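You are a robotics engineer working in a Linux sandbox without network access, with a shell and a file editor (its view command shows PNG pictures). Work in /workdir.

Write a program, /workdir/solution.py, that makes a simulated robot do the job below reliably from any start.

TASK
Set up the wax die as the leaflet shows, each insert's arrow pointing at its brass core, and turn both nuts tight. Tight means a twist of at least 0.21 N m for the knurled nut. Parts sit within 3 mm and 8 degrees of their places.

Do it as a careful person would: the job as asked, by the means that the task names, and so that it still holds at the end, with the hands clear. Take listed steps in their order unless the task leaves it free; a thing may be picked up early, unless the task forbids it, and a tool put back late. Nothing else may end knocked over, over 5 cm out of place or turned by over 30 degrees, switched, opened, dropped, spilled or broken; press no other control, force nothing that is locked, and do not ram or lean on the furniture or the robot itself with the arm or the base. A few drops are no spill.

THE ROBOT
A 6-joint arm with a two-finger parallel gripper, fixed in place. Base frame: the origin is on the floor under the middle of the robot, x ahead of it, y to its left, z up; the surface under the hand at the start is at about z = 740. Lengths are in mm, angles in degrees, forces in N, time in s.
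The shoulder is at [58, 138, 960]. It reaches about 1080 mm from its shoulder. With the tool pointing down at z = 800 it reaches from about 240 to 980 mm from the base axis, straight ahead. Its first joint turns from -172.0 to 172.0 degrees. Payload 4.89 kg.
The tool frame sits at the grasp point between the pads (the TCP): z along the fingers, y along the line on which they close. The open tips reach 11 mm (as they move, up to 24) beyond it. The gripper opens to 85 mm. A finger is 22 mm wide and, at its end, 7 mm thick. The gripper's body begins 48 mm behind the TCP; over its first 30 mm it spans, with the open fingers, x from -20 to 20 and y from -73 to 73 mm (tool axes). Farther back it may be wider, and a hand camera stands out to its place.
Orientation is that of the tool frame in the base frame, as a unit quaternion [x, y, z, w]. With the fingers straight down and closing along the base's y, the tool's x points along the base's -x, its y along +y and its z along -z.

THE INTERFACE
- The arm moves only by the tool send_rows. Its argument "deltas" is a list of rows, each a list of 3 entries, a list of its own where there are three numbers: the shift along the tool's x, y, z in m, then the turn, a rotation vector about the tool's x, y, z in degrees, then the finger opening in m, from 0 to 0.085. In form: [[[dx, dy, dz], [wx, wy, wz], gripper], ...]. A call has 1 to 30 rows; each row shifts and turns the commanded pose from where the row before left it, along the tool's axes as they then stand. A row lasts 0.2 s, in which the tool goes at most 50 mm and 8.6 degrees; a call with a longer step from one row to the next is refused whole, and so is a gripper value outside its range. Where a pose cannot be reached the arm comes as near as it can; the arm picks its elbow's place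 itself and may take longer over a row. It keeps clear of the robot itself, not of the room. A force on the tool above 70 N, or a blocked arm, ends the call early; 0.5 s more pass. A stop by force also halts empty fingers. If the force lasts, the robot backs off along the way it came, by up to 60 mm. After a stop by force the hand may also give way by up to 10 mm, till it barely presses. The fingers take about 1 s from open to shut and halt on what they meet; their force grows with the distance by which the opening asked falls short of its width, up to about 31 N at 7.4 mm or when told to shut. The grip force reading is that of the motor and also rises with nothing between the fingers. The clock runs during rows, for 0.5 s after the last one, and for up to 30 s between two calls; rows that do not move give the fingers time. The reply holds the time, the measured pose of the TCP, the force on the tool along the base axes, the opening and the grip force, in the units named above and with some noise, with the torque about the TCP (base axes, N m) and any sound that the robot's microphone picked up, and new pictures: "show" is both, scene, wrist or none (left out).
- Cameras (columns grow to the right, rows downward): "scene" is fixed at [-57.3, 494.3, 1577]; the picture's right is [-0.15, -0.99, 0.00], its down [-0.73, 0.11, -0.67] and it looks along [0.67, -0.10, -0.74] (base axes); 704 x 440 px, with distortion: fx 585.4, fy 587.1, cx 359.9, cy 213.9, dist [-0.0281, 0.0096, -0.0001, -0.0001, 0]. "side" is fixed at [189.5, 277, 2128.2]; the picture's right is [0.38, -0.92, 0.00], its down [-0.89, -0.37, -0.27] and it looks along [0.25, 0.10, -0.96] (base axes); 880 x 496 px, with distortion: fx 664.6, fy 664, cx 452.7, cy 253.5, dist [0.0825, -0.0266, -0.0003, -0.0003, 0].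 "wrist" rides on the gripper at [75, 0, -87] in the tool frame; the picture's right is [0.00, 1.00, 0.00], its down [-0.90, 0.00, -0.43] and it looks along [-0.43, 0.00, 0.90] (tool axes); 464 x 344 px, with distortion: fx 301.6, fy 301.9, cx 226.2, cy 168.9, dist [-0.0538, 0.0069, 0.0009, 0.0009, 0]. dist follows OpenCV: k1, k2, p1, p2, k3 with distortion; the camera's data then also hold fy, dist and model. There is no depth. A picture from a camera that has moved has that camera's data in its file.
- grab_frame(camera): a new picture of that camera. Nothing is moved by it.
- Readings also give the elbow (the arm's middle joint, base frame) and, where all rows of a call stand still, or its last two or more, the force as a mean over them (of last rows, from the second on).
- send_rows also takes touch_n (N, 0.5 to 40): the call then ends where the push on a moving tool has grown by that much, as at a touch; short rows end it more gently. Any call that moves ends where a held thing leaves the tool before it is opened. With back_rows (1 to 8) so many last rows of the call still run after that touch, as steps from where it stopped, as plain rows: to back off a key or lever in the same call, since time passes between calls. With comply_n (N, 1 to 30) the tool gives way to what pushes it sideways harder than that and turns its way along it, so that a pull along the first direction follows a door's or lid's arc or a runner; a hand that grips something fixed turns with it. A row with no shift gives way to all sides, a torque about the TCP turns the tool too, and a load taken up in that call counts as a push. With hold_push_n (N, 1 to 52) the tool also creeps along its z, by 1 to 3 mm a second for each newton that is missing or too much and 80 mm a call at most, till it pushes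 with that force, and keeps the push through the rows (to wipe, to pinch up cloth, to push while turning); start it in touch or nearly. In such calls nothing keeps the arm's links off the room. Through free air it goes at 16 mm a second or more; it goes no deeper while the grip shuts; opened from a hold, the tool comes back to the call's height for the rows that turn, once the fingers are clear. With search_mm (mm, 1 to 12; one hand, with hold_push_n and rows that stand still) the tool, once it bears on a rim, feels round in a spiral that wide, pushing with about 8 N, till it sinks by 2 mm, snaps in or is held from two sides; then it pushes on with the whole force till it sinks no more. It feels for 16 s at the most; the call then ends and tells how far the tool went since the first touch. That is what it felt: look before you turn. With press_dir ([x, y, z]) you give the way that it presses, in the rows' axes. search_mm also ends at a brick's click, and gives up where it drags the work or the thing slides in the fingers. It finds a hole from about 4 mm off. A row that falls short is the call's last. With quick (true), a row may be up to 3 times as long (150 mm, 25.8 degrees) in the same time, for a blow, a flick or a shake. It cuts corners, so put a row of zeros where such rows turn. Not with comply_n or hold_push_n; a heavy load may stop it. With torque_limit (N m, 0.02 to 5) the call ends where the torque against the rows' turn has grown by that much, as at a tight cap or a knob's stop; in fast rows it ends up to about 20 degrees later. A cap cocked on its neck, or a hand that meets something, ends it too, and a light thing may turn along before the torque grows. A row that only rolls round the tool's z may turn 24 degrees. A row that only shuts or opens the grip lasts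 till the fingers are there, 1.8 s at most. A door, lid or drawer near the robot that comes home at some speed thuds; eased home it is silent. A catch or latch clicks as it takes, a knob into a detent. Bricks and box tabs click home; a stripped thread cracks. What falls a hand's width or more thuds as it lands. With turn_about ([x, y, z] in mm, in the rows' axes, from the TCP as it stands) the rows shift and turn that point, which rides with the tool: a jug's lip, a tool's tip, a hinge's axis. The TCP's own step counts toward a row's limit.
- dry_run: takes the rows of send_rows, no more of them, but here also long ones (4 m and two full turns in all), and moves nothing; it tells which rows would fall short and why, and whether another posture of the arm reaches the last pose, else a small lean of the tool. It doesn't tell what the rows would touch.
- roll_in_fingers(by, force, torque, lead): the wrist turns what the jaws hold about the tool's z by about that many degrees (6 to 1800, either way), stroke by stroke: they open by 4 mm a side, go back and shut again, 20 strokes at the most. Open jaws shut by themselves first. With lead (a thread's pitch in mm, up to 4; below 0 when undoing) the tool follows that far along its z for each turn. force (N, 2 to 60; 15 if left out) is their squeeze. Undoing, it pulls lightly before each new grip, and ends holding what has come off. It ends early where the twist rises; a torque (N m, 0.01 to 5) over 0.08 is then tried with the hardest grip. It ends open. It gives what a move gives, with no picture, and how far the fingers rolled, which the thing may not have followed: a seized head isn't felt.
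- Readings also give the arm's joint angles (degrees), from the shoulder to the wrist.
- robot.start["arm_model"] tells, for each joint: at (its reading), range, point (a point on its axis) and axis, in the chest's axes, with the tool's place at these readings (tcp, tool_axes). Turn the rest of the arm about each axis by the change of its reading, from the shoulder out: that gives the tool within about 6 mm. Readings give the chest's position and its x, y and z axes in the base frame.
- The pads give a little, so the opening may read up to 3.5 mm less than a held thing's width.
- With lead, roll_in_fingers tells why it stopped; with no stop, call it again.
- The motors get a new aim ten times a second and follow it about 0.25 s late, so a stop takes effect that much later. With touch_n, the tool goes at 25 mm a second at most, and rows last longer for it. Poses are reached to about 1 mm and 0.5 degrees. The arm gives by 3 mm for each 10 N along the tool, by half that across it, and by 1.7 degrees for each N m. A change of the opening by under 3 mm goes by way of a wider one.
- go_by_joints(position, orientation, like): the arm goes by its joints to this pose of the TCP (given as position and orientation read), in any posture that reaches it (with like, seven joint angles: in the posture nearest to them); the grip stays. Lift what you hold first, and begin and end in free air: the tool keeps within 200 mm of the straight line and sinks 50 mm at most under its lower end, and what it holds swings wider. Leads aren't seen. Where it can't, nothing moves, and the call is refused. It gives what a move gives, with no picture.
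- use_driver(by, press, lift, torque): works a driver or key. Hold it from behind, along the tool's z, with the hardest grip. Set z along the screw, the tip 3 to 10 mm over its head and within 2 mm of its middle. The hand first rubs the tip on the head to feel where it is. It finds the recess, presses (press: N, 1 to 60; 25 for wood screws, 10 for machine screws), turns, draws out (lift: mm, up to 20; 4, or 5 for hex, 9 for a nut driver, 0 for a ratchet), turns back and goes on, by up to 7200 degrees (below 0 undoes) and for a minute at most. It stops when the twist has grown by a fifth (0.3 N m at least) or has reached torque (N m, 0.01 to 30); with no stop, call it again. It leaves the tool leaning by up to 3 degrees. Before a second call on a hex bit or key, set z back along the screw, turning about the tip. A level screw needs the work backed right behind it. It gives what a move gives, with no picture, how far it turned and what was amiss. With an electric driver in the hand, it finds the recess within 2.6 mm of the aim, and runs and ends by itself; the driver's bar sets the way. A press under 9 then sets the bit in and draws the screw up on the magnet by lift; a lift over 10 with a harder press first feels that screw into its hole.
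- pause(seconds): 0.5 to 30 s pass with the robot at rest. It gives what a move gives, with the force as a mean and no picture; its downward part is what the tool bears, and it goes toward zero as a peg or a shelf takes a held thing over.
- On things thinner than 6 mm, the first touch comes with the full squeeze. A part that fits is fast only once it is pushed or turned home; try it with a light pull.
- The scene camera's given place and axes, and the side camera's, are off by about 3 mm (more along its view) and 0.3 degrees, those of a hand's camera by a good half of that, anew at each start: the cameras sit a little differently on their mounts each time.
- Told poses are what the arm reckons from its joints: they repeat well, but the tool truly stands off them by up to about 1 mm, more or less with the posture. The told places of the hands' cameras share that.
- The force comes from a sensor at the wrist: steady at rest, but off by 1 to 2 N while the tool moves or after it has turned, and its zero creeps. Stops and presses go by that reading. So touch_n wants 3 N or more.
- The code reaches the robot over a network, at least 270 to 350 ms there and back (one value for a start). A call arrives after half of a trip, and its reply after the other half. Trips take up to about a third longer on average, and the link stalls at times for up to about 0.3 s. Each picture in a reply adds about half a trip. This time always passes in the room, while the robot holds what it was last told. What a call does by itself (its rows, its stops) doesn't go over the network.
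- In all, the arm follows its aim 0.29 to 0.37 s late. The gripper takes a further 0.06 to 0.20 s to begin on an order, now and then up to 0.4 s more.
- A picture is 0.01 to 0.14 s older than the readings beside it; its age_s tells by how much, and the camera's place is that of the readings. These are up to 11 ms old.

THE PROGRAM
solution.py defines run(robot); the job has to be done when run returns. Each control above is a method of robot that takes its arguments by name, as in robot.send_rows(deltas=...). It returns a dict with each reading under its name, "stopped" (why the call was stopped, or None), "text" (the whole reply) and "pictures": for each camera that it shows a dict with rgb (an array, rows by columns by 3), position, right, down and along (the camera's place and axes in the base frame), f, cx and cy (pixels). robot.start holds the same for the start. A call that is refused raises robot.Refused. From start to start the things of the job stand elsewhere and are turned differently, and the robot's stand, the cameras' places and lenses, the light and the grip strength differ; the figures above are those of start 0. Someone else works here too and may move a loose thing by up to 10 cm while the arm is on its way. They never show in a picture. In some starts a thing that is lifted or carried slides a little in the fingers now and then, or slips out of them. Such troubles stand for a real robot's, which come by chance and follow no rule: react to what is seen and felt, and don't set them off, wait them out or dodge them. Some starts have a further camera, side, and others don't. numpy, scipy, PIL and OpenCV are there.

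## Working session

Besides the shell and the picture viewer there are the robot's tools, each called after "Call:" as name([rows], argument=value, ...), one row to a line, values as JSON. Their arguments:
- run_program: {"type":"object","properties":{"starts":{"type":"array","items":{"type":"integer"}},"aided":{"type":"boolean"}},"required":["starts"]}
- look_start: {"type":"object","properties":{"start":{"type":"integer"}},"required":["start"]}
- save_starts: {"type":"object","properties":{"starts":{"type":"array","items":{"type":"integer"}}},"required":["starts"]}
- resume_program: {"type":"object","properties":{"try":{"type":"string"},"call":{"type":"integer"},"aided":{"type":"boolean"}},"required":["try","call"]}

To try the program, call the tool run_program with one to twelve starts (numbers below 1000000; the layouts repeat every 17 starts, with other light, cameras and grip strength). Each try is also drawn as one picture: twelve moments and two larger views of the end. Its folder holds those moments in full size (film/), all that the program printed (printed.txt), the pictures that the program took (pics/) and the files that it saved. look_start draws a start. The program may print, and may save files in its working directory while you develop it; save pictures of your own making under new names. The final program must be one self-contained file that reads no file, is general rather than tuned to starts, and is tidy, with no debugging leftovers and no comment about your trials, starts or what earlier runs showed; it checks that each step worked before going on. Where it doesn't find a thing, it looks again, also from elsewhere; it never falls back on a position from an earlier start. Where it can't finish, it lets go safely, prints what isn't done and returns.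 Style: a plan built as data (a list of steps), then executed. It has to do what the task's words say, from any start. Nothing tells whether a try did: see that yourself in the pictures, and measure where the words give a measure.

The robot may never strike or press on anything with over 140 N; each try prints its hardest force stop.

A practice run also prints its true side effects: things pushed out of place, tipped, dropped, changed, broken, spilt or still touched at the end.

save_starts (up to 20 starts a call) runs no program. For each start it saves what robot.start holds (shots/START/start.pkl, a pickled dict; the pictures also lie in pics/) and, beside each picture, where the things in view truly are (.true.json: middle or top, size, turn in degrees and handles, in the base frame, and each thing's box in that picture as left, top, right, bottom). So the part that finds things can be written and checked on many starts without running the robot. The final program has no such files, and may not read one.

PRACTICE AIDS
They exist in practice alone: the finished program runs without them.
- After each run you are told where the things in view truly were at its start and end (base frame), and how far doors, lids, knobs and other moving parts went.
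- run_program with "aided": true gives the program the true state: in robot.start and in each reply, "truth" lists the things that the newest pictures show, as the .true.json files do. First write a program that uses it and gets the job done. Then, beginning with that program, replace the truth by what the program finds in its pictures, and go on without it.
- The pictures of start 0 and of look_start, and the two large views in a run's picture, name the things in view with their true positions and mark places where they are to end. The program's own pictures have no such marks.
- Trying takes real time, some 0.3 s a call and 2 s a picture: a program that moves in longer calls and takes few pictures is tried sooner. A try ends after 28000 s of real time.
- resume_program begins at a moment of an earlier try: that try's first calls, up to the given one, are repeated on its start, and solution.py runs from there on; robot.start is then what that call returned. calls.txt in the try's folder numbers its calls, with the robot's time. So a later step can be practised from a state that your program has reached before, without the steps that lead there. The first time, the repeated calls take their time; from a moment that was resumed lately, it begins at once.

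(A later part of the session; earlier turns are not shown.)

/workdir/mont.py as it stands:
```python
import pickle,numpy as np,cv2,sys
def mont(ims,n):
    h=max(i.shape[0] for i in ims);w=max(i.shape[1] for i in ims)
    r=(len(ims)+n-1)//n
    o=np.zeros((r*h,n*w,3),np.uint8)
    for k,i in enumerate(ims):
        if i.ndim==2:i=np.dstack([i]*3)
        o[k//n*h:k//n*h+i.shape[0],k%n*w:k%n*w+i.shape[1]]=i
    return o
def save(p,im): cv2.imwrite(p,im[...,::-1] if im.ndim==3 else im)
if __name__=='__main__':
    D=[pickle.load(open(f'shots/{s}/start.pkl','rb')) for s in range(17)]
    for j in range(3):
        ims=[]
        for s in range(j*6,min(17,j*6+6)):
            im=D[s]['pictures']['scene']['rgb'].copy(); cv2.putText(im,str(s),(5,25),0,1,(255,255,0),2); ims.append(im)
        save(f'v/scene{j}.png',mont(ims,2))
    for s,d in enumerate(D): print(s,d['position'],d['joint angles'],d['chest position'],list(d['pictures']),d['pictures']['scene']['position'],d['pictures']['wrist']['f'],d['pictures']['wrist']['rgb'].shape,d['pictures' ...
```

```bash
cd /workdir && cat src/60_job.py; cat devtail.py; cat dev.py
```

```text
# ---------------------------------------------------------------- looking round

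class Eyes:
    """Takes the pictures and keeps the bench up to date."""

    def __init__(self, robot, arm):
        self.robot = robot
        self.arm = arm
        self.wrist = Camera()
        self.mount = local(arm.pose, robot.start["pictures"]["wrist"]["position"])
        self.bench = None
        self.hints = []     # (kind, place) where a part may be

    def snap(self):
        picture = self.robot.grab_frame(camera="wrist")["pictures"]["wrist"]
        fingers = hand_solids(self.arm.reading["opening"])[:6]
        return View(picture, self.wrist, [solid.at(self.arm.pose) for solid in fingers])

    def fixed_views(self):
        names = [name for name in self.robot.start["pictures"] if name != "wrist"]
        return [View(self.robot.grab_frame(camera=name)["pictures"][name], Camera()) for name in names]

    def look_from(self, hand):
        up, *way = self.bench.route(hand)
        if self.arm.opening < 85:
            self.arm.move_freely(up, still=0)
        self.arm.opening = 85.0
        self.arm.move_freely(up, *way, still=2)
        return self.snap()

    def look_at(self, target, swerve=0.0, distance=165.0, slant=35.0):
        return self.look_from(self.bench.viewpoint(target, self.mount, self.bench.facing + swerve, distance, slant))

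    def find_die(self):
        """Finds the die and the leaflet roughly, from the fixed cameras or else from high above."""
        views = [View(picture, Camera()) for name, picture in self.robot.start["pictures"].items()]
        for heading in (60, 30, 0, -30, None):
            score, pose, view = max(((*find_pattern([v], DIE_PATTERN, range(0, 180, 5), (600, 200), 700), v)
                                     for v in views), key=lambda found: found[0])
            if score > 0.3:
                break
            if heading is None:
                raise Trouble("the lower die half is nowhere to be seen")
            height = max(self.arm.pose[2, 3], BENCH_Z + 340)
            self.arm.move_freely(shifted(self.arm.pose, (height - self.arm.pose[2, 3]) * EZ),
                                 pose_of(turn(heading * EZ) @ (600, 0, height), hand_rotation(heading)), still=2)
            views = self.fixed_views() + [self.snap()]
        if pose[:3, 1] @ self.arm.outward(pose[:3, 3]) < 0:
            pose = pose @ pose_of(rotation=turn(180 * EZ))
        self.bench = Bench(self.arm, Thing(DIE, shifted(pose, DIE.height / 2 * EZ)), pose @ pose_of(130 * EY))
        self.find_leaflet([view])

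    def find_leaflet(self, views):
        die = self.bench.die.pose
        score, pose = find_pattern(views, LEAFLET_PATTERN, bearing(die[:3, 0]) + np.arange(-15, 16),
                                   apply(die, 160 * EY), 400)
        if score > 0.4 and apart(pose, die) < 350:
            self.bench.leaflet = pose

    def calibrate(self):
        """Measures the die from all round, and with it how the hand camera sits on its mount."""
        bench = self.bench

        def view_from(along, height, swerve):
            place = apply(bench.die.pose, along * EX) * (1, 1, 0) + (BENCH_Z + height) * EZ
            return self.look_from(pose_of(place, hand_rotation(bench.facing + swerve)))

        views = [view_from(0, 200, 0)]
        _, pose = find_pattern(views, DIE_PATTERN, bench.facing + np.arange(-100, -79, 2), bench.die.middle, 200)
        bench.die = fit(Thing(DIE, shifted(pose, DIE.height / 2 * EZ)), views, (5, 5, 2, 0.1, 0.1, 3),
                        (6, 4, 2, 1), top_only=True)
        bench.die.pose[2, 3] = BENCH_Z + DIE.height / 2
        views += [view_from(*station) for station in
                  ((0, 180, 90), (0, 110, 90), (-45, 115, 0), (45, 115, 0), (0, 110, -90), (0, 130, -160))]
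        bench.die = fit(bench.die, views, (5, 5, 0.1, 0.15, 0.15, 3), (4, 3, 2, 1, 0.8),
                        top_only=True, camera=self.wrist)
        if edge_support(bench.die, views, top_only=True) < 0.6:
            raise Trouble("the lower die half could not be measured")
        face = bench.die.on_top(np.array(list(product(range(-60, 61, 5), range(-20, 21, 5)))))
        self.wrist.cast = np.median(np.vstack([view.read(view.tint(), face) for view in views]), 0)
        return views

    def survey(self, extra_views=(), shift=0.0):
        """Looks over the whole mat and notes every loose part and the clutter."""
        bench = self.bench
        stations = [(u, -190) for u in (400, 130, -140, -410)] + [(u, 50) for u in (-410, -230, -50, 130, 380)]
        views = []
        for u, v in stations:
            try:
                views.append(self.look_at(apply(bench.die.pose, (u + shift, v, -15)), shift / 3, 350, 20))
            except Trouble as trouble:
                print(f"Survey: {trouble}")
        views += extra_views
        self.find_leaflet(views)
        score, pose = find_pattern(views, BLOCK_PATTERN, range(0, 180, 4), bench.die.middle, 520)
        if score > 0.4:
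            block = Thing(BLOCK, shifted(pose, BLOCK.height / 2 * EZ))
            bench.block = fit(block, views, (5, 5, 0.3, 0.1, 0.1, 3), (5, 3, 2), top_only=True)
        bench.mat = mat_outline(views, bench.die.middle)
        bench.loose, bench.clutter, self.hints = [], [], []
        self.take_stock(views, PARTS)
        for view in views:
            for place in self.on_mat(sightings(view, "steel", 30, 700, 8), view):
                if clearance(place[None], bench.obstacles()) > 3 and not hidden(
                        place[None], view.eye, [s.grown(4) for s in bench.obstacles()])[0]:
                    bench.clutter.append(cylinder(28, 16, place))

    def on_mat(self, places, view):
        """Those of the places that lie on the mat and aren't pictures on the leaflet."""
        leaflet = [solid.at(self.bench.leaflet) for solid in LEAFLET_SOLIDS]
        return [place for place in places if self.bench.inside_mat(place) > 0
                and clearance(np.linspace(place, view.eye, 40), leaflet) > 0]

    def leads(self, kind, views):
        """Distinct places where the views show something like a part of this kind."""
        a, b, c = sorted(kind.size)
        least = 0.3 * (b * c if kind in (NUT, UPPER_HALF) else a * b)
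        fitted = [solid for part in self.bench.fitted if part.kind.colour == kind.colour for solid in part.solids()]
        places = []
        for view in views:
            for place in self.on_mat(sightings(view, kind.colour, least, 2.5 * b * c, 0.7 * kind.height), view):
                if all(np.linalg.norm(place - p) > 14 for p in places) and not hidden(place[None], view.eye, fitted)[0]:
                    places.append(place)
        return places

    def is_fitted(self, part):
        return any(np.linalg.norm(part.middle - other.middle) < 12 for other in self.bench.fitted)

    def take_stock(self, views, kinds):
        """Notes the parts that the views show; doubtful ones become hints."""
        bench, found = self.bench, []
        for kind in kinds:
            for place in self.leads(kind, views):
                around = place + np.r_[np.eye(3), -np.eye(3)] * 12
                seen = [v for v in views if v.read(v.free, around).min() > 0.5 and angle(v.eye - place, EZ) < 58
                        and hidden(around, v.eye, bench.fixtures()).mean() < 0.7]
                if seen:
                    seen = sorted(seen, key=lambda v: -v.scale(place))[:3]
                    found.append(recognise(kind, place, seen, bench.floors(), bench.fixtures(), 20))
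        for part in sorted(found, key=lambda part: -part.score):
            if self.is_fitted(part) or any(s.distance(part.middle) < 5 for p in bench.loose for s in p.solids()):
                continue
            if part.score > BELIEVED:
                bench.note(part)
            elif part.score > 0.15:
                self.hints.append((part.kind, part.middle))

    def inspect(self, kind, place):
        """Looks closely at a place from two sides. Gives the part there and the views, or None."""
        bench = self.bench
        distance = 215 if kind is UPPER_HALF else 165
        views = [self.look_at(place, swerve, distance) for swerve in (-45, 45)]
        part = recognise(kind, place, views, bench.floors(), bench.fixtures())
        if 0.2 < part.score < BELIEVED + 0.1:
            views.append(self.look_at(part.middle, 0, distance))
            part = recognise(kind, part.middle, views, bench.floors(), bench.fixtures())
        bench.loose = [p for p in bench.loose if p.kind is not kind or apart(p.pose, pose_of(place)) > 12]
        if part.score > BELIEVED and not self.is_fitted(part):
            bench.note(part)
            return part, views
        self.hints = [(kind, lead) for lead in self.leads(kind, views)
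                      if kind is not DOWEL and np.linalg.norm(lead - place) > 25] + self.hints
        return None

    def find(self, kind, preference):
        """A loose part of this kind, with close views of it. Surveys the mat anew if none is where it was."""
        for shift in (0, 90, -90, None):
            tried = []
            while len(tried) < 7:
                known = sorted((part for part in self.bench.loose if part.kind is kind), key=preference)
                places = [part.middle for part in known] + [place for k, place in self.hints if k is kind]
                places = [p for p in places if all(np.linalg.norm(p - t) > 15 for t in tried)]
                if not places:
                    break
                tried.append(places[0])
                self.hints = [hint for hint in self.hints if hint[1] is not places[0]]
                found = self.inspect(kind, places[0])
                if found:
                    return found
            if shift is not None:
                print(f"No {kind.name} where one was expected; looking over the bench again")
                self.survey(shift=shift)
        raise Missing(f"no loose {kind.name} is to be seen")


# ---------------------------------------------------------------- handling the parts

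@dataclass(frozen=True)
class Step:
    title: str
    kind: Kind
    place: tuple            # of the seat, along and across the die
    mouth: float            # height over the lower half's face at which the part begins to engage
    foot: float             # height of its foot when it is home
    yaws: tuple = tuple(range(0, 360, 10))


class Fitter:
    """Carries out the steps of the plan."""

    def __init__(self, robot):
        self.robot = robot
        self.arm = Arm(robot)
        self.eyes = Eyes(robot, self.arm)
        self.held = None    # the part in the hand, posed in the tool frame
        self.width = 0.0

    @property
    def bench(self):
        return self.eyes.bench

    def get_ready(self):
        self.eyes.find_die()
        self.eyes.survey(self.eyes.calibrate())

    def seats(self, step):
        middle = (*step.place, DIE.height / 2 + step.foot + step.kind.height / 2)
        return [self.bench.die.pose @ pose_of(middle, turn(yaw * EZ)) for yaw in step.yaws]

    def carried(self):
        return self.held.moved_to(self.arm.pose @ self.held.pose)

    def check_grip(self):
        if not -4.5 < self.arm.reading["opening"] - self.width < 2.5:
            raise Trouble(f"the {self.held.kind.name} isn't in the fingers as it should be")

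    def carry_to(self, hand):
        load = np.vstack([solid.skin(10) for solid in self.held.solids()])
        self.arm.move_freely(*self.bench.route(hand, load), pace=30)
        self.check_grip()

    def free_spot(self):
        """A spot on the mat that a fresh look shows to be empty."""
        taken = []
        for spot in self.bench.free_spots():
            if len(taken) < 5 and all(np.linalg.norm(spot - other) > 70 for other in taken):
                view = self.eyes.look_at(spot, distance=220, slant=20)
                if view.read(view.maps["mat"], spot + Solid((90, 90, 0)).skin(3)).mean() > 0.98:
                    return spot
                taken.append(spot)
        raise Trouble("there is no free spot on the mat")

    def pick_up(self, grasp, views):
        arm, bench, part = self.arm, self.bench, grasp.part
        top = max(solid.corners()[:, 2].max() for solid in part.solids())
        rise = top + 12 - apply(grasp.hand, hand_points(grasp.width))[:, 2].min()
        arm.opening = grasp.opening
        arm.move_freely(*bench.route(shifted(grasp.hand, (rise + 15) * EZ)), still=3)
        view = self.eyes.snap()
        if edge_support(part, [view], bench.fixtures()) < 0.45 * edge_support(part, views, bench.fixtures()):
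            raise Trouble(f"the {part.kind.name} has moved")
        arm.move_freely(shifted(grasp.hand, rise * EZ), pace=5, still=0, touch_n=6)
        arm.settle(shifted(grasp.hand, rise * EZ), 20 * EZ)
        close_to_floor = grasp.gap < 2.5
        if arm.lower(arm.pose[2, 3] - grasp.hand[2, 3] - 4 * close_to_floor, 3, 5):
            raise Trouble(f"the fingers met something on the way down to the {part.kind.name}")
        if close_to_floor and arm.lower(4 + grasp.gap + 3, 0.5, 3):
            arm.lift(1)
        arm.grip(0, still=4)
        self.held, self.width = Thing(part.kind, inv(arm.pose) @ part.pose), grasp.width
        self.held.pose[1, 3] = 0
        bench.forget(part.middle)
        self.check_grip()
        arm.lift(part.sunk + 6, 4)

    def let_go(self):
        self.arm.grip(self.width + 5, still=4)
        self.held = None
        self.arm.lift(30, 6)

    def look_at_held(self):
        """Measures anew how the part sits between the pads."""
        view = self.eyes.snap()
        part = self.carried()
        closing = np.abs(self.held.pose[1, :3])
        slack = np.r_[np.where(closing > 0.7, 0.3, 1.0) * (1, 1, 0.3), np.where(closing > 0.7, 1.0, 0.3)]
        seen = fit(part, [view], slack)
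        self.held = seen.moved_to(inv(self.arm.pose) @ seen.pose)

    def stand(self, pose):
        """Sets the held part down on the mat in the given pose."""
        arm = self.arm
        self.carry_to(shifted(pose, 15 * EZ) @ inv(self.held.pose))
        self.look_at_held()
        arm.settle(shifted(pose, 6 * EZ) @ inv(self.held.pose))
        arm.lower(14, 0.7, 3)
        self.bench.note(self.carried())
        self.let_go()

    def bring_over(self, step):
        """Holds the part squarely just above the mouth of its seat; gives the seat."""
        arm, bench = self.arm, self.bench
        placing = bench.placing(self.held.pose, self.width, self.seats(step), least=-1.5)
        if placing is None:
            raise Trouble(f"there is no room for the fingers at the seat of the {step.kind.name}")
        seat = placing[1] @ self.held.pose
        travel = step.mouth - step.foot
        self.carry_to(shifted(seat, (travel + 14) * EZ) @ inv(self.held.pose))
        self.look_at_held()
        foot = apply(self.held.pose, -step.kind.height / 2 * EZ)
        arm.settle(shifted(seat, (travel + 4) * EZ) @ inv(self.held.pose), foot)
        return seat

    def insert(self, step):
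        arm = self.arm
        seat = self.bring_over(step)
        for _ in range(3):
            arm.lower(self.carried().middle[2] - seat[2, 3] + 8, 1.0, 6)
            self.check_grip()
            if self.carried().middle[2] - seat[2, 3] < 4:
                break
            arm.move(still=10, hold_push_n=10, search_mm=3)
        else:
            raise Trouble(f"the {step.kind.name} won't go in")
        self.let_go()

    def screw_on(self, step):
        arm = self.arm
        seat = self.bring_over(step)
        arm.lower(self.carried().middle[2] - seat[2, 3] + 2, 1.0, 5)
        for _ in range(6):
            arm.reading = self.robot.roll_in_fingers(by=1800, force=15, torque=0.3, lead=1.25)
            if "twist" in arm.reading["text"]:
                break
        self.let_go()

    def seated(self, step):
        """The part as a fresh look shows it in its seat, or None."""
        bench = self.bench
        seat = self.seats(step)[0]
        sunk = max(0.0, -step.foot) if step.kind is not BUSH else 12
        views = [self.eyes.look_at(seat[:3, 3], swerve, 190, 28) for swerve in (-40, 40)]
        part = Thing(step.kind, seat, sunk)
        part = judged(fit(part, views, (1, 1, 4, 1, 1, 2), (5, 3, 2, 1), bench.fixtures()), views, bench.fixtures())
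        return part

    def carry_out(self, step):
        bench, seats = self.bench, self.seats(step)
        for _ in range(8):
            try:
                part, views = self.eyes.find(step.kind, lambda p: (bench.direct_grasp(p, seats) is None, -p.score))
                grasp = bench.direct_grasp(part, seats) or bench.staging_grasp(part, self.free_spot())
                if grasp is None:
                    raise Trouble(f"the {step.kind.name} can't be gripped where it is")
                self.pick_up(grasp, views)
                if grasp.stand is not None:
                    self.stand(grasp.stand)
                    continue
                (self.screw_on if step.kind is NUT else self.insert)(step)
                bench.fitted.append(self.seated(step))
                return
            except Trouble as trouble:
                print(f"{step.title}: {trouble}")
                raise


PLAN = [
    Step("first ring core", CORE, (-25, 0), 0, -12),
    Step("second ring core", CORE, (25, 0), 0, -12),
    Step("first head insert", INSERT, (-25, -18.25), 0, -14, yaws=(0,)),
    Step("second head insert", INSERT, (25, 18.25), 0, -14, yaws=(180,)),
    Step("first guide dowel", DOWEL, (-47, 16), 0, -16),
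    Step("second guide dowel", DOWEL, (47, -16), 0, -16),
    Step("upper die half", UPPER_HALF, (0, 0), 34, 0, yaws=(0, 180)),
    Step("nozzle bush", BUSH, (0, 0), 16, 4),
    Step("first knurled nut", NUT, (-68, 0), 34, 16),
    Step("second knurled nut", NUT, (68, 0), 34, 16),
]


def run(robot):
    fitter = Fitter(robot)
    fitter.get_ready()
    for step in PLAN:
        fitter.carry_out(step)


# ---- DEV
import pickle,time,traceback,builtins
np.set_printoptions(suppress=True,precision=2,linewidth=220)
_LOG=[];_REC=[];_S={}
def log(*a): _LOG.append(' '.join(str(x) for x in a))
def print(*a): log('PRINT',*a); builtins.print(*a)
def _t(th): return f"{th.kind.name.split()[-1]}{th.middle.round(1)} t{th.tilt:.1f} y{bearing(th.pose[:3,0]):.1f} s{th.score:.2f}"
def _p(P): return f"{P[:3,3].round(2)} r{rotvec_of(P[:3,:3]).round(1)}"
class _Robot:
    def __init__(s,r): s.r=r; s.start=r.start; s.Refused=r.Refused; s.n=0
    def __getattr__(s,name):
        def f(**kw):
            r=getattr(s.r,name)(**kw); s.n+=1; _S['n']=s.n
            if name=='grab_frame': _S['truth']=r.get('truth'); return r
            extra=[l for l in r['text'].split('\n') if l.split(':')[0] not in('time','position','orientation','ft_force','mean force','ft_torque','opening','finger_force','joint angles','elbow',"joints allow a turn about the tool's z of",'chest position','chest axes')]
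            o={k:v for k,v in kw.items() if k!='deltas'}
            log('   ' if o or extra else '     .',f"#{s.n} t{r['time']}",name[:4],o,r['position'],'F',r.get('mean force') or r['ft_force'],'M',r['ft_torque'],'o',r['opening'],r['finger_force'],' | '.join(extra).replace("the force on the tool changed by as much as was asked; the commanded pose now lies on the row's line, as far along as the tool got",'touch'))
            return r
        return f
def _wrap(cls,name,after=None,before=None):
    g=getattr(cls,name,None)
    if g is None: return
    def f(self,*a,**k):
        b=before(self,*a) if before else None
        r=g(self,*a,**k)
        if after: after(self,r,b,*a)
        return r
    setattr(cls,name,f)
def _dump(th): return None if th is None else (th.kind.name,th.pose.copy(),th.sunk,th.score)
def _snap(self,v,b):
    F=_S['F'];B=self.bench
    _REC.append(dict(n=_S['n'],rgb=cv2.imencode('.png',v.rgb)[1],told=v.told,focus=v.focus,centre=v.centre,dist=v.distortion,tool=self.arm.pose,opening=self.arm.reading['opening'],held=_dump(F.held),truth=_S.get('truth'),who=[f.name for f in traceback.extract_stack() if f.name!='f'][-6:-1],fitted=[_dump(t) for t in B.fitted] if B else []))
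_wrap(Eyes,'snap',_snap)
_wrap(Eyes,'calibrate',lambda s,r,b:log('CALIB',_t(s.bench.die),s.wrist.mount,s.wrist.cast,edge_support(s.bench.die,r,top_only=True).round(2)))
_wrap(Eyes,'survey',lambda s,r,b,*a:log('SURVEY',f'{time.process_time()-b:.0f}s','; '.join(_t(t) for t in s.bench.loose),'hints',[(k.name.split()[-1],*p[:2].round().astype(int).tolist()) for k,p in s.hints],'clutter',len(s.bench.clutter)),lambda s,*a:time.process_time())
_wrap(Eyes,'inspect',lambda s,r,b,k,p:log(' inspect',k.name,p.round(),'->',r and _t(r[0])))
def _tr(kind,pos):
    T=[t for t in _S.get('truth') or [] if t['name']==kind.name]
    if not T: return ''
    t=min(T,key=lambda t:np.linalg.norm(t['centre']-pos)); return f"TRUE-est {t['centre']-pos} tilt {t['tilt']} yaw {t['yaw']}"
_wrap(Fitter,'pick_up',None,lambda s,g,v:log(' pick',_t(g.part),'yaw/lean',*[np.round(x) for x in yaw_and_lean(g.hand[:3,:3])],f'w{g.width} o{g.opening} gap{g.gap:.1f} cost{g.cost:.1f}','STAGE' if g.stand is not None else '',_tr(g.part.kind,g.part.middle)))
_wrap(Fitter,'look_at_held',lambda s,r,b,*a:log(' held',f"#{_S['n']}",s.held.middle,'change',s.held.middle-b[:3,3],rotvec_of(s.held.pose[:3,:3]@b[:3,:3].T),f's{s.held.score:.2f}',_tr(s.held.kind,s.carried().middle)),lambda s,*a:s.held.pose.copy())
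_wrap(Fitter,'bring_over',lambda s,r,b,st,*a:log(' over: foot miss',(apply(s.carried().pose,-st.kind.height/2*EZ)-apply(r,(st.mouth-st.foot-st.kind.height/2)*EZ)),rotvec_of(s.carried().pose[:3,:3]@r[:3,:3].T),'yaw',round(yaw_and_lean(s.arm.pose[:3,:3])[0])))
_wrap(Fitter,'let_go',None,lambda s,*a:s.held and log(' let go: foot in die',local(s.bench.die.pose,apply(s.carried().pose,-s.held.kind.height/2*EZ))-15*EZ))
_wrap(Fitter,'seated',lambda s,r,b,st,*a:log(' seated',r and (_t(r),local(s.seats(st)[0],r.middle),_tr(st.kind,r.middle))))
_wrap(Fitter,'carry_out',None,lambda s,st:log('STEP',st.title,f"#{_S['n']} cpu {time.process_time():.0f}"))
_wrap(Fitter,'__init__',lambda s,*a:_S.update(F=s))
_run=run
def run(robot):
    t=time.time()
    try: _run(_Robot(robot))
    except Exception: print(traceback.format_exc()[-700:])
    finally:
        open('log.txt','w').write('\n'.join(_LOG)+'\n'); E=_S['F'].eyes;B=E.bench
        pickle.dump(dict(rec=_REC,mount=E.wrist.mount,cast=E.wrist.cast,die=B and B.die.pose,block=B and B.block and B.block.pose,leaflet=B and B.leaflet,mat=B and B.mat,start={k:v for k,v in robot.start.items()}),open('rec.pkl','wb'))
        builtins.print(f'real {time.time()-t:.0f} cpu {time.process_time():.0f}')
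import glob,pickle,time,sys
for f in sorted(glob.glob('/workdir/src/*.py')): exec(compile(open(f).read(),f,'exec'))
from mont import mont,save
np.set_printoptions(suppress=True,precision=2,linewidth=200)
KINDS={k.name:k for k in (CORE,INSERT,DOWEL,BUSH,NUT,UPPER_HALF)}
def tool(r): return pose_of(r['position'],Rotation.from_quat(r['orientation']).as_matrix())
def mk(r,cam): return View(r['pictures']['wrist'],cam,[s.at(tool(r)) for s in hand_solids(r['opening'])[:6]])
def overlay(th,v,n=90,k=3,others=()):
    u=v.project(th.middle); im=cv2.resize(cv2.getRectSubPix(v.rgb,(n,n),tuple(u)),None,fx=k,fy=k,interpolation=cv2.INTER_CUBIC)
    im=(255*(im/255.)**.75).astype(np.uint8)
    p,f,a,w,d=match_edges(th,v,1,others)
    for q,ww in zip(v.project(apply(th.pose,p)),w):
        if ww>0:
            x,y=np.round((q-u+n/2)*k-.5).astype(int)
            if 0<=x<n*k and 0<=y<n*k: im[y:y+2,x:x+2]=(255,0,255)
    return im
def calib(D):
    cam=Camera(); vs=[mk(r,cam) for r in D['calib']+D['survey'][5:7]]
    sc,p=find_pattern(vs[:1],DIE_PATTERN,np.arange(-55,-35,2),D['die'][:3,3],200)
    die=fit(Thing(DIE,shifted(p,15*EZ)),vs[:1],(5,5,2,.1,.1,3),(6,4,2,1),top_only=True)
    die.pose[2,3]=755
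    die=fit(die,vs,(5,5,.3,.15,.15,3),(4,3,2,1,.8),top_only=True,camera=cam)
    pts=die.on_top(np.array(list(product(range(-60,61,5),range(-20,21,5)))))
    cam.cast=np.median(np.vstack([v.read(v.tint(),pts) for v in vs[:7]]),0)
    return cam,die,sc
```

```bash
cd /workdir && ls runs runs/009_start0 runs/009_start0/film; grep -v '^     \.' runs/009_start0/log.txt | cut -c1-330
```

```text
runs:
002_start1
003_start0
005_start7
005_start8
006_start18
006_start19
006_start21
006_start22
006_start23
006_start26
006_start27
006_start28
006_start30
006_start32
006_start33
007_start0
008_start0
009_start0

runs/009_start0:
calls.txt
film
film.png
log.txt
pics
printed.txt
rec.pkl
solution.py

runs/009_start0/film:
00_0s.png
01_29s.png
02_63s.png
03_123s.png
04_156s.png
05_226s.png
06_299s.png
07_370s.png
08_465s.png
09_586s.png
10_792s.png
11_1054s.png
CALIB half[618.4 391.4 755. ] t0.0 y-44.8 s0.00 [-1.38 -0.9   2.34 -0.03  0.02 -0.25] [ 0.03 -0.  ] 0.94
SURVEY 119s nut[570.2 146.4 748.1] t0.0 y-0.0 s0.85; half[460.3 332.9 747.9] t0.3 y145.7 s0.80; bush[585.5 520.5 752.4] t0.1 y-0.0 s0.80; nut[792.9 134.7 748.1] t0.0 y0.0 s0.77; insert[647.8 511.6 755.7] t0.0 y-80.2 s0.72; dowel[552.6 217.7 756. ] t0.1 y0.0 s0.69; core[480.4 689.  757.3] t0.1 y0.0 s0.68; core[503.  720.6 757.4] 
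STEP first ring core #32 cpu 128
 inspect ring core [480. 689. 757.] -> core[503.7 721.2 757.2] t0.0 y0.0 s0.72
 pick core[503.7 721.2 757.2] t0.0 y0.0 s0.72 yaw/lean 50.0 [-0. -0.  0.] w20 o32 gap20.2 cost0.0  TRUE-est [ 0.27  0.81 -0.16] tilt 0 yaw -146.0
    #41 t122.8 send {'touch_n': 6} [504.0, 720.9, 809.9] F [0.1, 1.3, 0.3] M [-0.17, 0.01, 0.01] o 31.6 0.0 
    #42 t125.7 send {'touch_n': 5} [504.0, 721.2, 784.0] F [0.1, -0.6, 0.3] M [0.09, 0.02, 0.01] o 31.6 0.1 
 held #46 [ 0.18  0.04 27.12] change [-0.16  0.04 -0.02] [ 0.13  0.16 -0.  ] s0.00 TRUE-est [ 0.21  0.58 -0.17] tilt 1 yaw -151.0
 over: foot miss [-0.11  0.4   4.48] [-0.12  0.18 -0.03] yaw 45
    #48 t142.2 send {'touch_n': 6} [601.2, 409.6, 800.3] F [-0.5, -0.2, -0.3] M [0.04, -0.06, 0.01] o 19.0 31.4 stopped in row 24: touch
 let go: foot in die [-25.08   0.62 -13.82]
 seated ('core[600.6 409.2 773.4] t0.4 y-44.9 s0.62', array([-0.13,  0.12, -1.58]), 'TRUE-est [ 0.35  1.83 -0.42] tilt 0 yaw -151.0')
STEP second ring core #55 cpu 135
PRINT No ring core where one was expected; looking over the bench again
SURVEY 81s nut[570.4 146.2 748.1] t0.0 y-0.0 s0.88; half[460.1 333.2 747.6] t0.1 y145.8 s0.87; nut[793.3 134.8 747.7] t0.0 y0.0 s0.80; bush[585.5 520.7 752. ] t0.0 y-0.0 s0.78; dowel[552.9 217.9 755.4] t0.0 y-0.0 s0.73; dowel[610.3 269.6 755.3] t0.0 y0.0 s0.70; core[436.9 772.7 756.7] t0.0 y0.0 s0.67; dowel[ 54.7 834.  744.2] t8
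 inspect ring core [437. 773. 757.] -> core[437.  772.5 757.2] t0.0 y0.0 s0.72
 pick core[437.  772.5 757.2] t0.0 y0.0 s0.72 yaw/lean 50.0 [ 0.  0. -0.] w20 o32 gap20.2 cost0.0  TRUE-est [ 1.    0.47 -0.24] tilt 0 yaw -21.0
    #80 t238.8 send {'touch_n': 6} [437.4, 772.3, 810.0] F [1.0, 0.5, 1.1] M [-0.09, 0.15, -0.01] o 32.3 0.1 
    #81 t241.8 send {'touch_n': 5} [437.1, 772.6, 784.4] F [-0.2, -0.6, -0.9] M [0.09, -0.02, 0.01] o 32.3 0.0 
 held #85 [-0.12  0.03 27.23] change [-0.18  0.03 -0.03] [0.2  0.27 0.  ] s0.00 TRUE-est [0.24 0.59 0.43] tilt 1 yaw -25.0
 over: foot miss [-0.38 -0.1   3.56] [-0.1  -0.14  0.18] yaw 45
    #87 t259.1 send {'touch_n': 6} [636.1, 373.8, 800.3] F [0.3, 0.1, 0.2] M [0.0, 0.02, 0.0] o 19.7 30.7 stopped in row 23: touch
 let go: foot in die [ 24.8    0.36 -13.94]
 seated ('core[636.2 373.7 773. ] t0.4 y-44.8 s0.62', array([ 0.07,  0.07, -2.03]), 'TRUE-est [0.79 1.28 0.01] tilt 0 yaw -25.0')
STEP first head insert #94 cpu 221
 inspect head insert [648. 512. 756.] -> insert[647.8 511.2 756.4] t0.0 y-80.3 s0.71
 pick insert[647.8 511.2 756.4] t0.0 y-80.3 s0.71 yaw/lean 10.0 [ 0.  0. -0.] w18 o30 gap20.4 cost0.3  TRUE-est [ 0.18  0.79 -0.45] tilt 0 yaw 101.0
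    #101 t291.1 send {'touch_n': 6} [645.3, 510.4, 809.0] F [0.3, 0.1, 0.6] M [-0.03, 0.05, -0.01] o 29.6 0.0 
    #104 t296.8 send {'touch_n': 5} [646.7, 511.0, 784.7] F [-0.3, 0.7, 0.1] M [-0.11, -0.03, 0.0] o 29.6 0.0 
 held #108 [-0.56 -0.14 28.51] change [ 0.46 -0.14  0.05] [-0.03 -0.2  -0.01] s0.00 TRUE-est [0.59 1.35 0.3 ] tilt 1 yaw 136.0
 over: foot miss [ 0.32 -0.5   3.9 ] [-0.1   0.14 -0.21] yaw 45
    #111 t313.6 send {'touch_n': 6} [587.6, 395.6, 800.9] F [-0.5, -0.6, 0.5] M [0.11, -0.07, 0.0] o 18.0 31.1 stopped in row 23: touch
 let go: foot in die [-24.67 -18.16 -13.6 ]
 seated ('insert[587.8 395.9 771.8] t0.3 y-44.8 s0.28', array([ 0.13, -0.11, -0.19]), 'TRUE-est [0.2  1.13 0.2 ] tilt 0 yaw 136.0')
STEP second head insert #118 cpu 222
 inspect head insert [437. 652. 755.] -> insert[437.1 651.4 756.2] t0.1 y-2.1 s0.78
 pick insert[437.1 651.4 756.2] t0.1 y-2.1 s0.78 yaw/lean 88.0 [-0. -0.  0.] w18 o30 gap20.2 cost0.4  TRUE-est [ 0.88  0.61 -0.23] tilt 0 yaw 176.0
    #125 t343.2 send {'touch_n': 6} [437.2, 649.2, 807.6] F [0.0, -0.1, 1.1] M [0.0, -0.01, 0.01] o 30.3 0.2 
    #127 t347.4 send {'touch_n': 5} [436.8, 650.3, 784.0] F [0.3, 0.6, -1.0] M [-0.09, 0.06, 0.01] o 30.3 0.0 
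 held #132 [-2.72  0.22 27.86] change [-1.7   0.22 -0.12] [0.05 0.46 0.01] s0.00 TRUE-est [ 0.48  0.95 -0.34] tilt 0 yaw -46.0
 over: foot miss [-0.52  0.42  4.34] [ 0.08 -0.25  0.01] yaw -135
    #134 t368.2 send {'touch_n': 6} [651.0, 389.4, 800.1] F [0.4, 0.0, 0.4] M [0.01, 0.05, 0.01] o 18.0 31.1 stopped in row 23: touch
 let go: foot in die [ 24.69  18.81 -13.76]
 seated ('insert[648.6 386.5 772.1] t0.1 y134.9 s0.51', array([0.19, 0.39, 0.03]), 'TRUE-est [ 0.43  1.48 -0.05] tilt 0 yaw -46.0')
STEP first guide dowel #141 cpu 224
 inspect guide dowel [553. 218. 755.] -> dowel[552.9 217.6 755.7] t0.0 y-0.0 s0.78
 pick dowel[552.9 217.6 755.7] t0.0 y-0.0 s0.78 yaw/lean 50.0 [ 0.  0. -0.] w8 o20 gap20.7 cost0.0  TRUE-est [0.09 1.42 0.32] tilt 0 yaw -144.0
    #148 t404.4 send {'touch_n': 6} [552.6, 217.7, 807.5] F [0.2, -0.6, -0.2] M [0.08, 0.04, 0.0] o 20.1 0.0 
    #149 t407.1 send {'touch_n': 5} [553.2, 218.0, 784.9] F [-0.1, 0.7, 0.2] M [-0.11, -0.01, 0.0] o 20.1 0.1 
 held #153 [ 0.39  0.01 29.31] change [-0.01  0.01 -0.  ] [ 0.07  0.1  -0.  ] s0.00 TRUE-est [ 0.46 -1.22  0.61] tilt 1 yaw 111.0
 over: foot miss [ 0.12 -0.15  4.69] [ 0.06  0.08 -0.08] yaw -55
    #155 t421.6 send {'touch_n': 6} [596.9, 435.5, 815.1] F [0.1, 0.0, -0.9] M [0.0, 0.02, 0.0] o 8.2 30.9 stopped in row 10: touch
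    #156 t429.4 send {'hold_push_n': 10, 'search_mm': 3} [596.0, 438.4, 800.5] F [0.13, 0.0, 6.55] M [0.01, 0.06, 0.0] o 8.2 30.8 the tool went since the first touch: [-1.2, 2.9, -14.6] | stopped in row 10: it sank and bears again, or is held from two sides; the commanded pose is now the measured one
    #157 t431.2 send {'touch_n': 6} [596.1, 438.5, 800.5] F [0.2, 0.4, 0.7] M [-0.04, 0.01, 0.0] o 8.2 30.6 stopped in row 4: touch
 let go: foot in die [-48.91  17.77 -14.81]
 seated ('dowel[596.4 435.8 771.7] t0.1 y-44.8 s0.63', array([ 0.07, -0.06,  1.69]), 'TRUE-est [0.65 1.25 0.31] tilt 0 yaw 113.0')
STEP second guide dowel #164 cpu 229
 inspect guide dowel [610. 270. 755.] -> dowel[610.2 269.1 755.8] t0.0 y-0.0 s0.77
 pick dowel[610.2 269.1 755.8] t0.0 y-0.0 s0.77 yaw/lean 50.0 [ 0.  0. -0.] w8 o20 gap20.8 cost0.0  TRUE-est [-0.23  0.87  0.18] tilt 0 yaw -115.0
    #171 t464.8 send {'touch_n': 6} [610.6, 269.3, 807.1] F [-0.4, 0.1, -0.1] M [-0.03, -0.04, -0.01] o 20.4 0.0 
    #172 t467.4 send {'touch_n': 5} [610.9, 269.4, 785.0] F [-0.1, 0.2, 0.3] M [-0.03, -0.02, -0.01] o 20.4 0.0 
 held #176 [ 0.13  0.54 29.18] change [-0.54  0.54 -0.  ] [ 0.03  0.03 -0.  ] s0.00 TRUE-est [-0.24  1.22  0.28] tilt 1 yaw -40.0
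 over: foot miss [ 0.09 -0.4   4.11] [-0.08 -0.24 -0.13] yaw 125
    #180 t486.6 send {'touch_n': 6} [641.3, 346.9, 801.2] F [-1.7, 1.1, 0.3] M [-0.08, -0.24, 0.0] o 8.2 31.1 stopped in row 23: touch
 let go: foot in die [ 47.76 -15.76 -13.99]
 seated ('dowel[640.2 346.4 771.8] t0.1 y-44.8 s0.68', array([ 0.2 , -0.47,  1.76]), 'TRUE-est [0.77 1.61 0.22] tilt 0 yaw -40.0')
STEP upper die half #187 cpu 233
 inspect upper die half [460. 333. 748.] -> half[460.  333.4 747.9] t0.1 y145.9 s0.92
 pick half[460.  333.4 747.9] t0.1 y145.9 s0.92 yaw/lean -34.0 [ 0. -0.  0.] w54 o66 gap3.8 cost1.3  TRUE-est [0.97 0.57 0.14] tilt 0 yaw -34.0
    #194 t526.3 send {'touch_n': 6} [459.7, 333.7, 788.8] F [0.0, 0.9, 0.1] M [-0.11, 0.0, 0.0] o 66.0 0.1 
    #195 t529.1 send {'touch_n': 5} [459.8, 333.8, 764.4] F [-0.7, -0.6, -0.2] M [0.08, -0.11, 0.01] o 66.0 0.1 
 held #199 [-0.59  1.4  16.77] change [-0.21  1.4  -0.27] [ 0.1  -0.09  0.16] s0.00 TRUE-est [0.14 1.33 0.15] tilt 0 yaw 135.0
 over: foot miss [0.16 0.22 3.74] [ 0.08  0.23 -0.18] yaw 135
    #202 t550.6 send {'touch_n': 6} [620.0, 392.6, 802.1] F [-0.4, -0.5, -3.8] M [0.05, -0.02, 0.01] o 54.1 30.3 
    #203 t554.0 send {'touch_n': 6} [620.1, 392.7, 794.7] F [0.5, 0.3, -2.7] M [-0.02, 0.11, 0.02] o 54.1 30.5 stopped in row 12: touch
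 let go: foot in die [-0.38  0.68 -0.06]
 seated ('half[619.1 391.9 777.9] t0.4 y-45.0 s0.71', array([ 0.11,  0.93, -0.09]), 'TRUE-est [-0.11  1.06  0.08] tilt 0 yaw 135.0')
STEP nozzle bush #210 cpu 239
 inspect nozzle bush [585. 521. 752.] -> bush[585.8 521.1 752.1] t0.0 y-0.0 s0.85
 pick bush[585.8 521.1 752.1] t0.0 y-0.0 s0.85 yaw/lean 50.0 [ 0.  0. -0.] w22 o34 gap14.1 cost0.0  TRUE-est [ 0.15  0.91 -0.11] tilt 0 yaw -120.0
    #217 t588.9 send {'touch_n': 6} [585.7, 520.9, 800.0] F [-0.4, -0.5, 0.5] M [0.07, -0.07, 0.0] o 34.0 0.1 
    #218 t591.5 send {'touch_n': 5} [586.0, 521.0, 777.8] F [0.1, -0.1, 0.5] M [0.0, 0.02, 0.01] o 34.0 0.0 
 held #222 [-0.25 -0.01 25.81] change [-0.23 -0.01 -0.08] [ 0.    0.04 -0.  ] s0.00 TRUE-est [ 0.89 -0.76 -0.09] tilt 0 yaw 166.0
 over: foot miss [-0.49 -0.27  3.98] [0.11 0.13 0.23] yaw -25
    #224 t604.9 send {'touch_n': 6} [618.0, 391.4, 824.0] F [-0.5, -0.1, 0.6] M [0.0, -0.07, 0.01] o 21.8 30.6 stopped in row 9: touch
    #225 t609.8 send {'hold_push_n': 10, 'search_mm': 3} [617.6, 393.4, 811.7] F [-0.7, -0.5, 7.05] M [-0.06, 0.07, 0.0] o 21.8 30.2 the tool went since the first touch: [-0.4, 1.9, -12.0] | stopped in row 10: it sank and bears again, or is held from two sides; the commanded pose is now the measured one
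    #226 t611.6 send {'touch_n': 6} [617.6, 393.5, 811.7] F [0.4, 0.0, -0.5] M [0.03, 0.0, 0.0] o 21.8 31.0 stopped in row 4: touch
 let go: foot in die [-1.92  0.95  3.88]
 seated ('bush[617.7 391.7 786.4] t0.1 y-44.9 s0.62', array([-0.72, -0.21,  0.35]), 'TRUE-est [ 0.28  1.29 -0.36] tilt 0 yaw 166.0')
STEP first knurled nut #233 cpu 243
 inspect knurled nut [570. 146. 748.] -> nut[570.4 146.2 748.1] t0.0 y0.0 s0.73
 pick nut[570.4 146.2 748.1] t0.0 y0.0 s0.73 yaw/lean 50.0 [-0. -0.  0.] w28 o40 gap4.1 cost0.0  TRUE-est [ 0.63  1.8  -0.14] tilt 0 yaw 65.0
    #240 t645.3 send {'touch_n': 6} [570.6, 145.9, 791.0] F [-0.3, -0.5, 0.1] M [0.08, -0.04, -0.01] o 40.1 0.0 
    #242 t649.6 send {'touch_n': 5} [570.8, 146.5, 768.6] F [1.3, 0.3, 0.4] M [-0.06, 0.18, 0.02] o 40.1 0.1 
 held #246 [ 0.33 -0.51 20.34] change [-0.11 -0.51 -0.23] [-0.16 -0.1  -0.  ] s0.00 TRUE-est [ 0.29  1.04 -0.56] tilt 1 yaw 50.0
 over: foot miss [-0.35 -0.42  3.38] [ 0.1  -0.14  0.33] yaw 35
    #248 t664.3 send {'touch_n': 5} [570.0, 439.8, 822.7] F [0.1, 0.1, -0.1] M [0.07, 0.0, 0.0] o 26.9 30.7 stopped in row 15: touch
    #249 t728.8 roll {'by': 1800, 'force': 15, 'torque': 0.3, 'lead': 1.25} [571.3, 440.3, 819.3] F [-0.7, -3.02, -1.85] M [0.51, -0.24, -0.03] o 41.1 0.1 fingers rolled: 1060.0 | strokes: 7
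    #250 t791.6 roll {'by': 1800, 'force': 15, 'torque': 0.3, 'lead': 1.25} [570.9, 440.5, 817.5] F [-0.87, -2.42, -1.3] M [0.4, -0.18, -0.01] o 41.1 0.0 fingers rolled: 900.0 | strokes: 6
    #251 t826.3 roll {'by': 1800, 'force': 15, 'torque': 0.3, 'lead': 1.25} [570.7, 440.3, 817.4] F [-0.58, -0.86, -0.99] M [0.11, -0.15, -0.01] o 41.5 0.1 fingers rolled: 204.0 | strokes: 4 | stopped: the twist at the wrist rose to the torque asked for
 let go: foot in die [-68.21   0.62  19.08]
 seated ('nut[570.1 439.4 794.5] t0.2 y-44.9 s0.33', array([-0.12,  0.07,  0.56]), 'TRUE-est [ 0.88  1.55 -0.54] tilt 0 yaw 31.0')
STEP second knurled nut #258 cpu 248
 inspect knurled nut [793. 135. 748.] -> nut[793.1 135.  748.2] t0.0 y0.0 s0.87
 pick nut[793.1 135.  748.2] t0.0 y0.0 s0.87 yaw/lean 50.0 [ 0.  0. -0.] w28 o40 gap4.2 cost0.0  TRUE-est [ 0.92  0.99 -0.16] tilt 0 yaw 61.0
    #265 t857.7 send {'touch_n': 6} [793.2, 134.9, 792.2] F [0.6, -0.3, 0.1] M [0.05, 0.07, 0.01] o 40.1 0.2 
    #267 t861.9 send {'touch_n': 5} [793.2, 134.8, 768.6] F [-0.4, 0.3, 0.8] M [-0.04, -0.07, -0.01] o 40.1 0.0 
 held #271 [ 0.21 -0.57 19.22] change [ 0.   -0.57 -0.21] [-0.14 -0.1   0.  ] s0.00 TRUE-est [ 1.18  0.67 -0.47] tilt 0 yaw 47.0
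 over: foot miss [-0.37  0.12  4.35] [ 0.14 -0.09 -0.04] yaw 35
    #274 t878.0 send {'touch_n': 5} [665.8, 343.5, 821.5] F [1.1, -0.6, 0.8] M [0.07, 0.09, 0.02] o 27.2 30.2 stopped in row 16: touch
    #275 t942.6 roll {'by': 1800, 'force': 15, 'torque': 0.3, 'lead': 1.25} [667.1, 344.5, 818.5] F [-0.64, -2.27, -1.45] M [0.39, -0.19, -0.02] o 41.1 0.2 fingers rolled: 1070.0 | strokes: 7
    #276 t1005.0 roll {'by': 1800, 'force': 15, 'torque': 0.3, 'lead': 1.25} [667.2, 344.2, 816.6] F [-0.42, -2.69, -1.79] M [0.42, -0.17, -0.03] o 41.1 0.1 fingers rolled: 900.0 | strokes: 6
    #277 t1039.7 roll {'by': 1800, 'force': 15, 'torque': 0.3, 'lead': 1.25} [667.2, 344.5, 816.3] F [0.98, -1.22, -0.65] M [0.18, 0.14, 0.0] o 41.5 0.0 fingers rolled: 203.0 | strokes: 4 | stopped: the twist at the wrist rose to the torque asked for
 let go: foot in die [67.72  0.24 19.06]
 seated ('nut[666.4 343.3 794.2] t0.4 y-44.9 s0.34', array([-0.05, -0.16,  0.15]), 'TRUE-est [ 0.57  0.68 -0.18] tilt 0 yaw 27.0')
```

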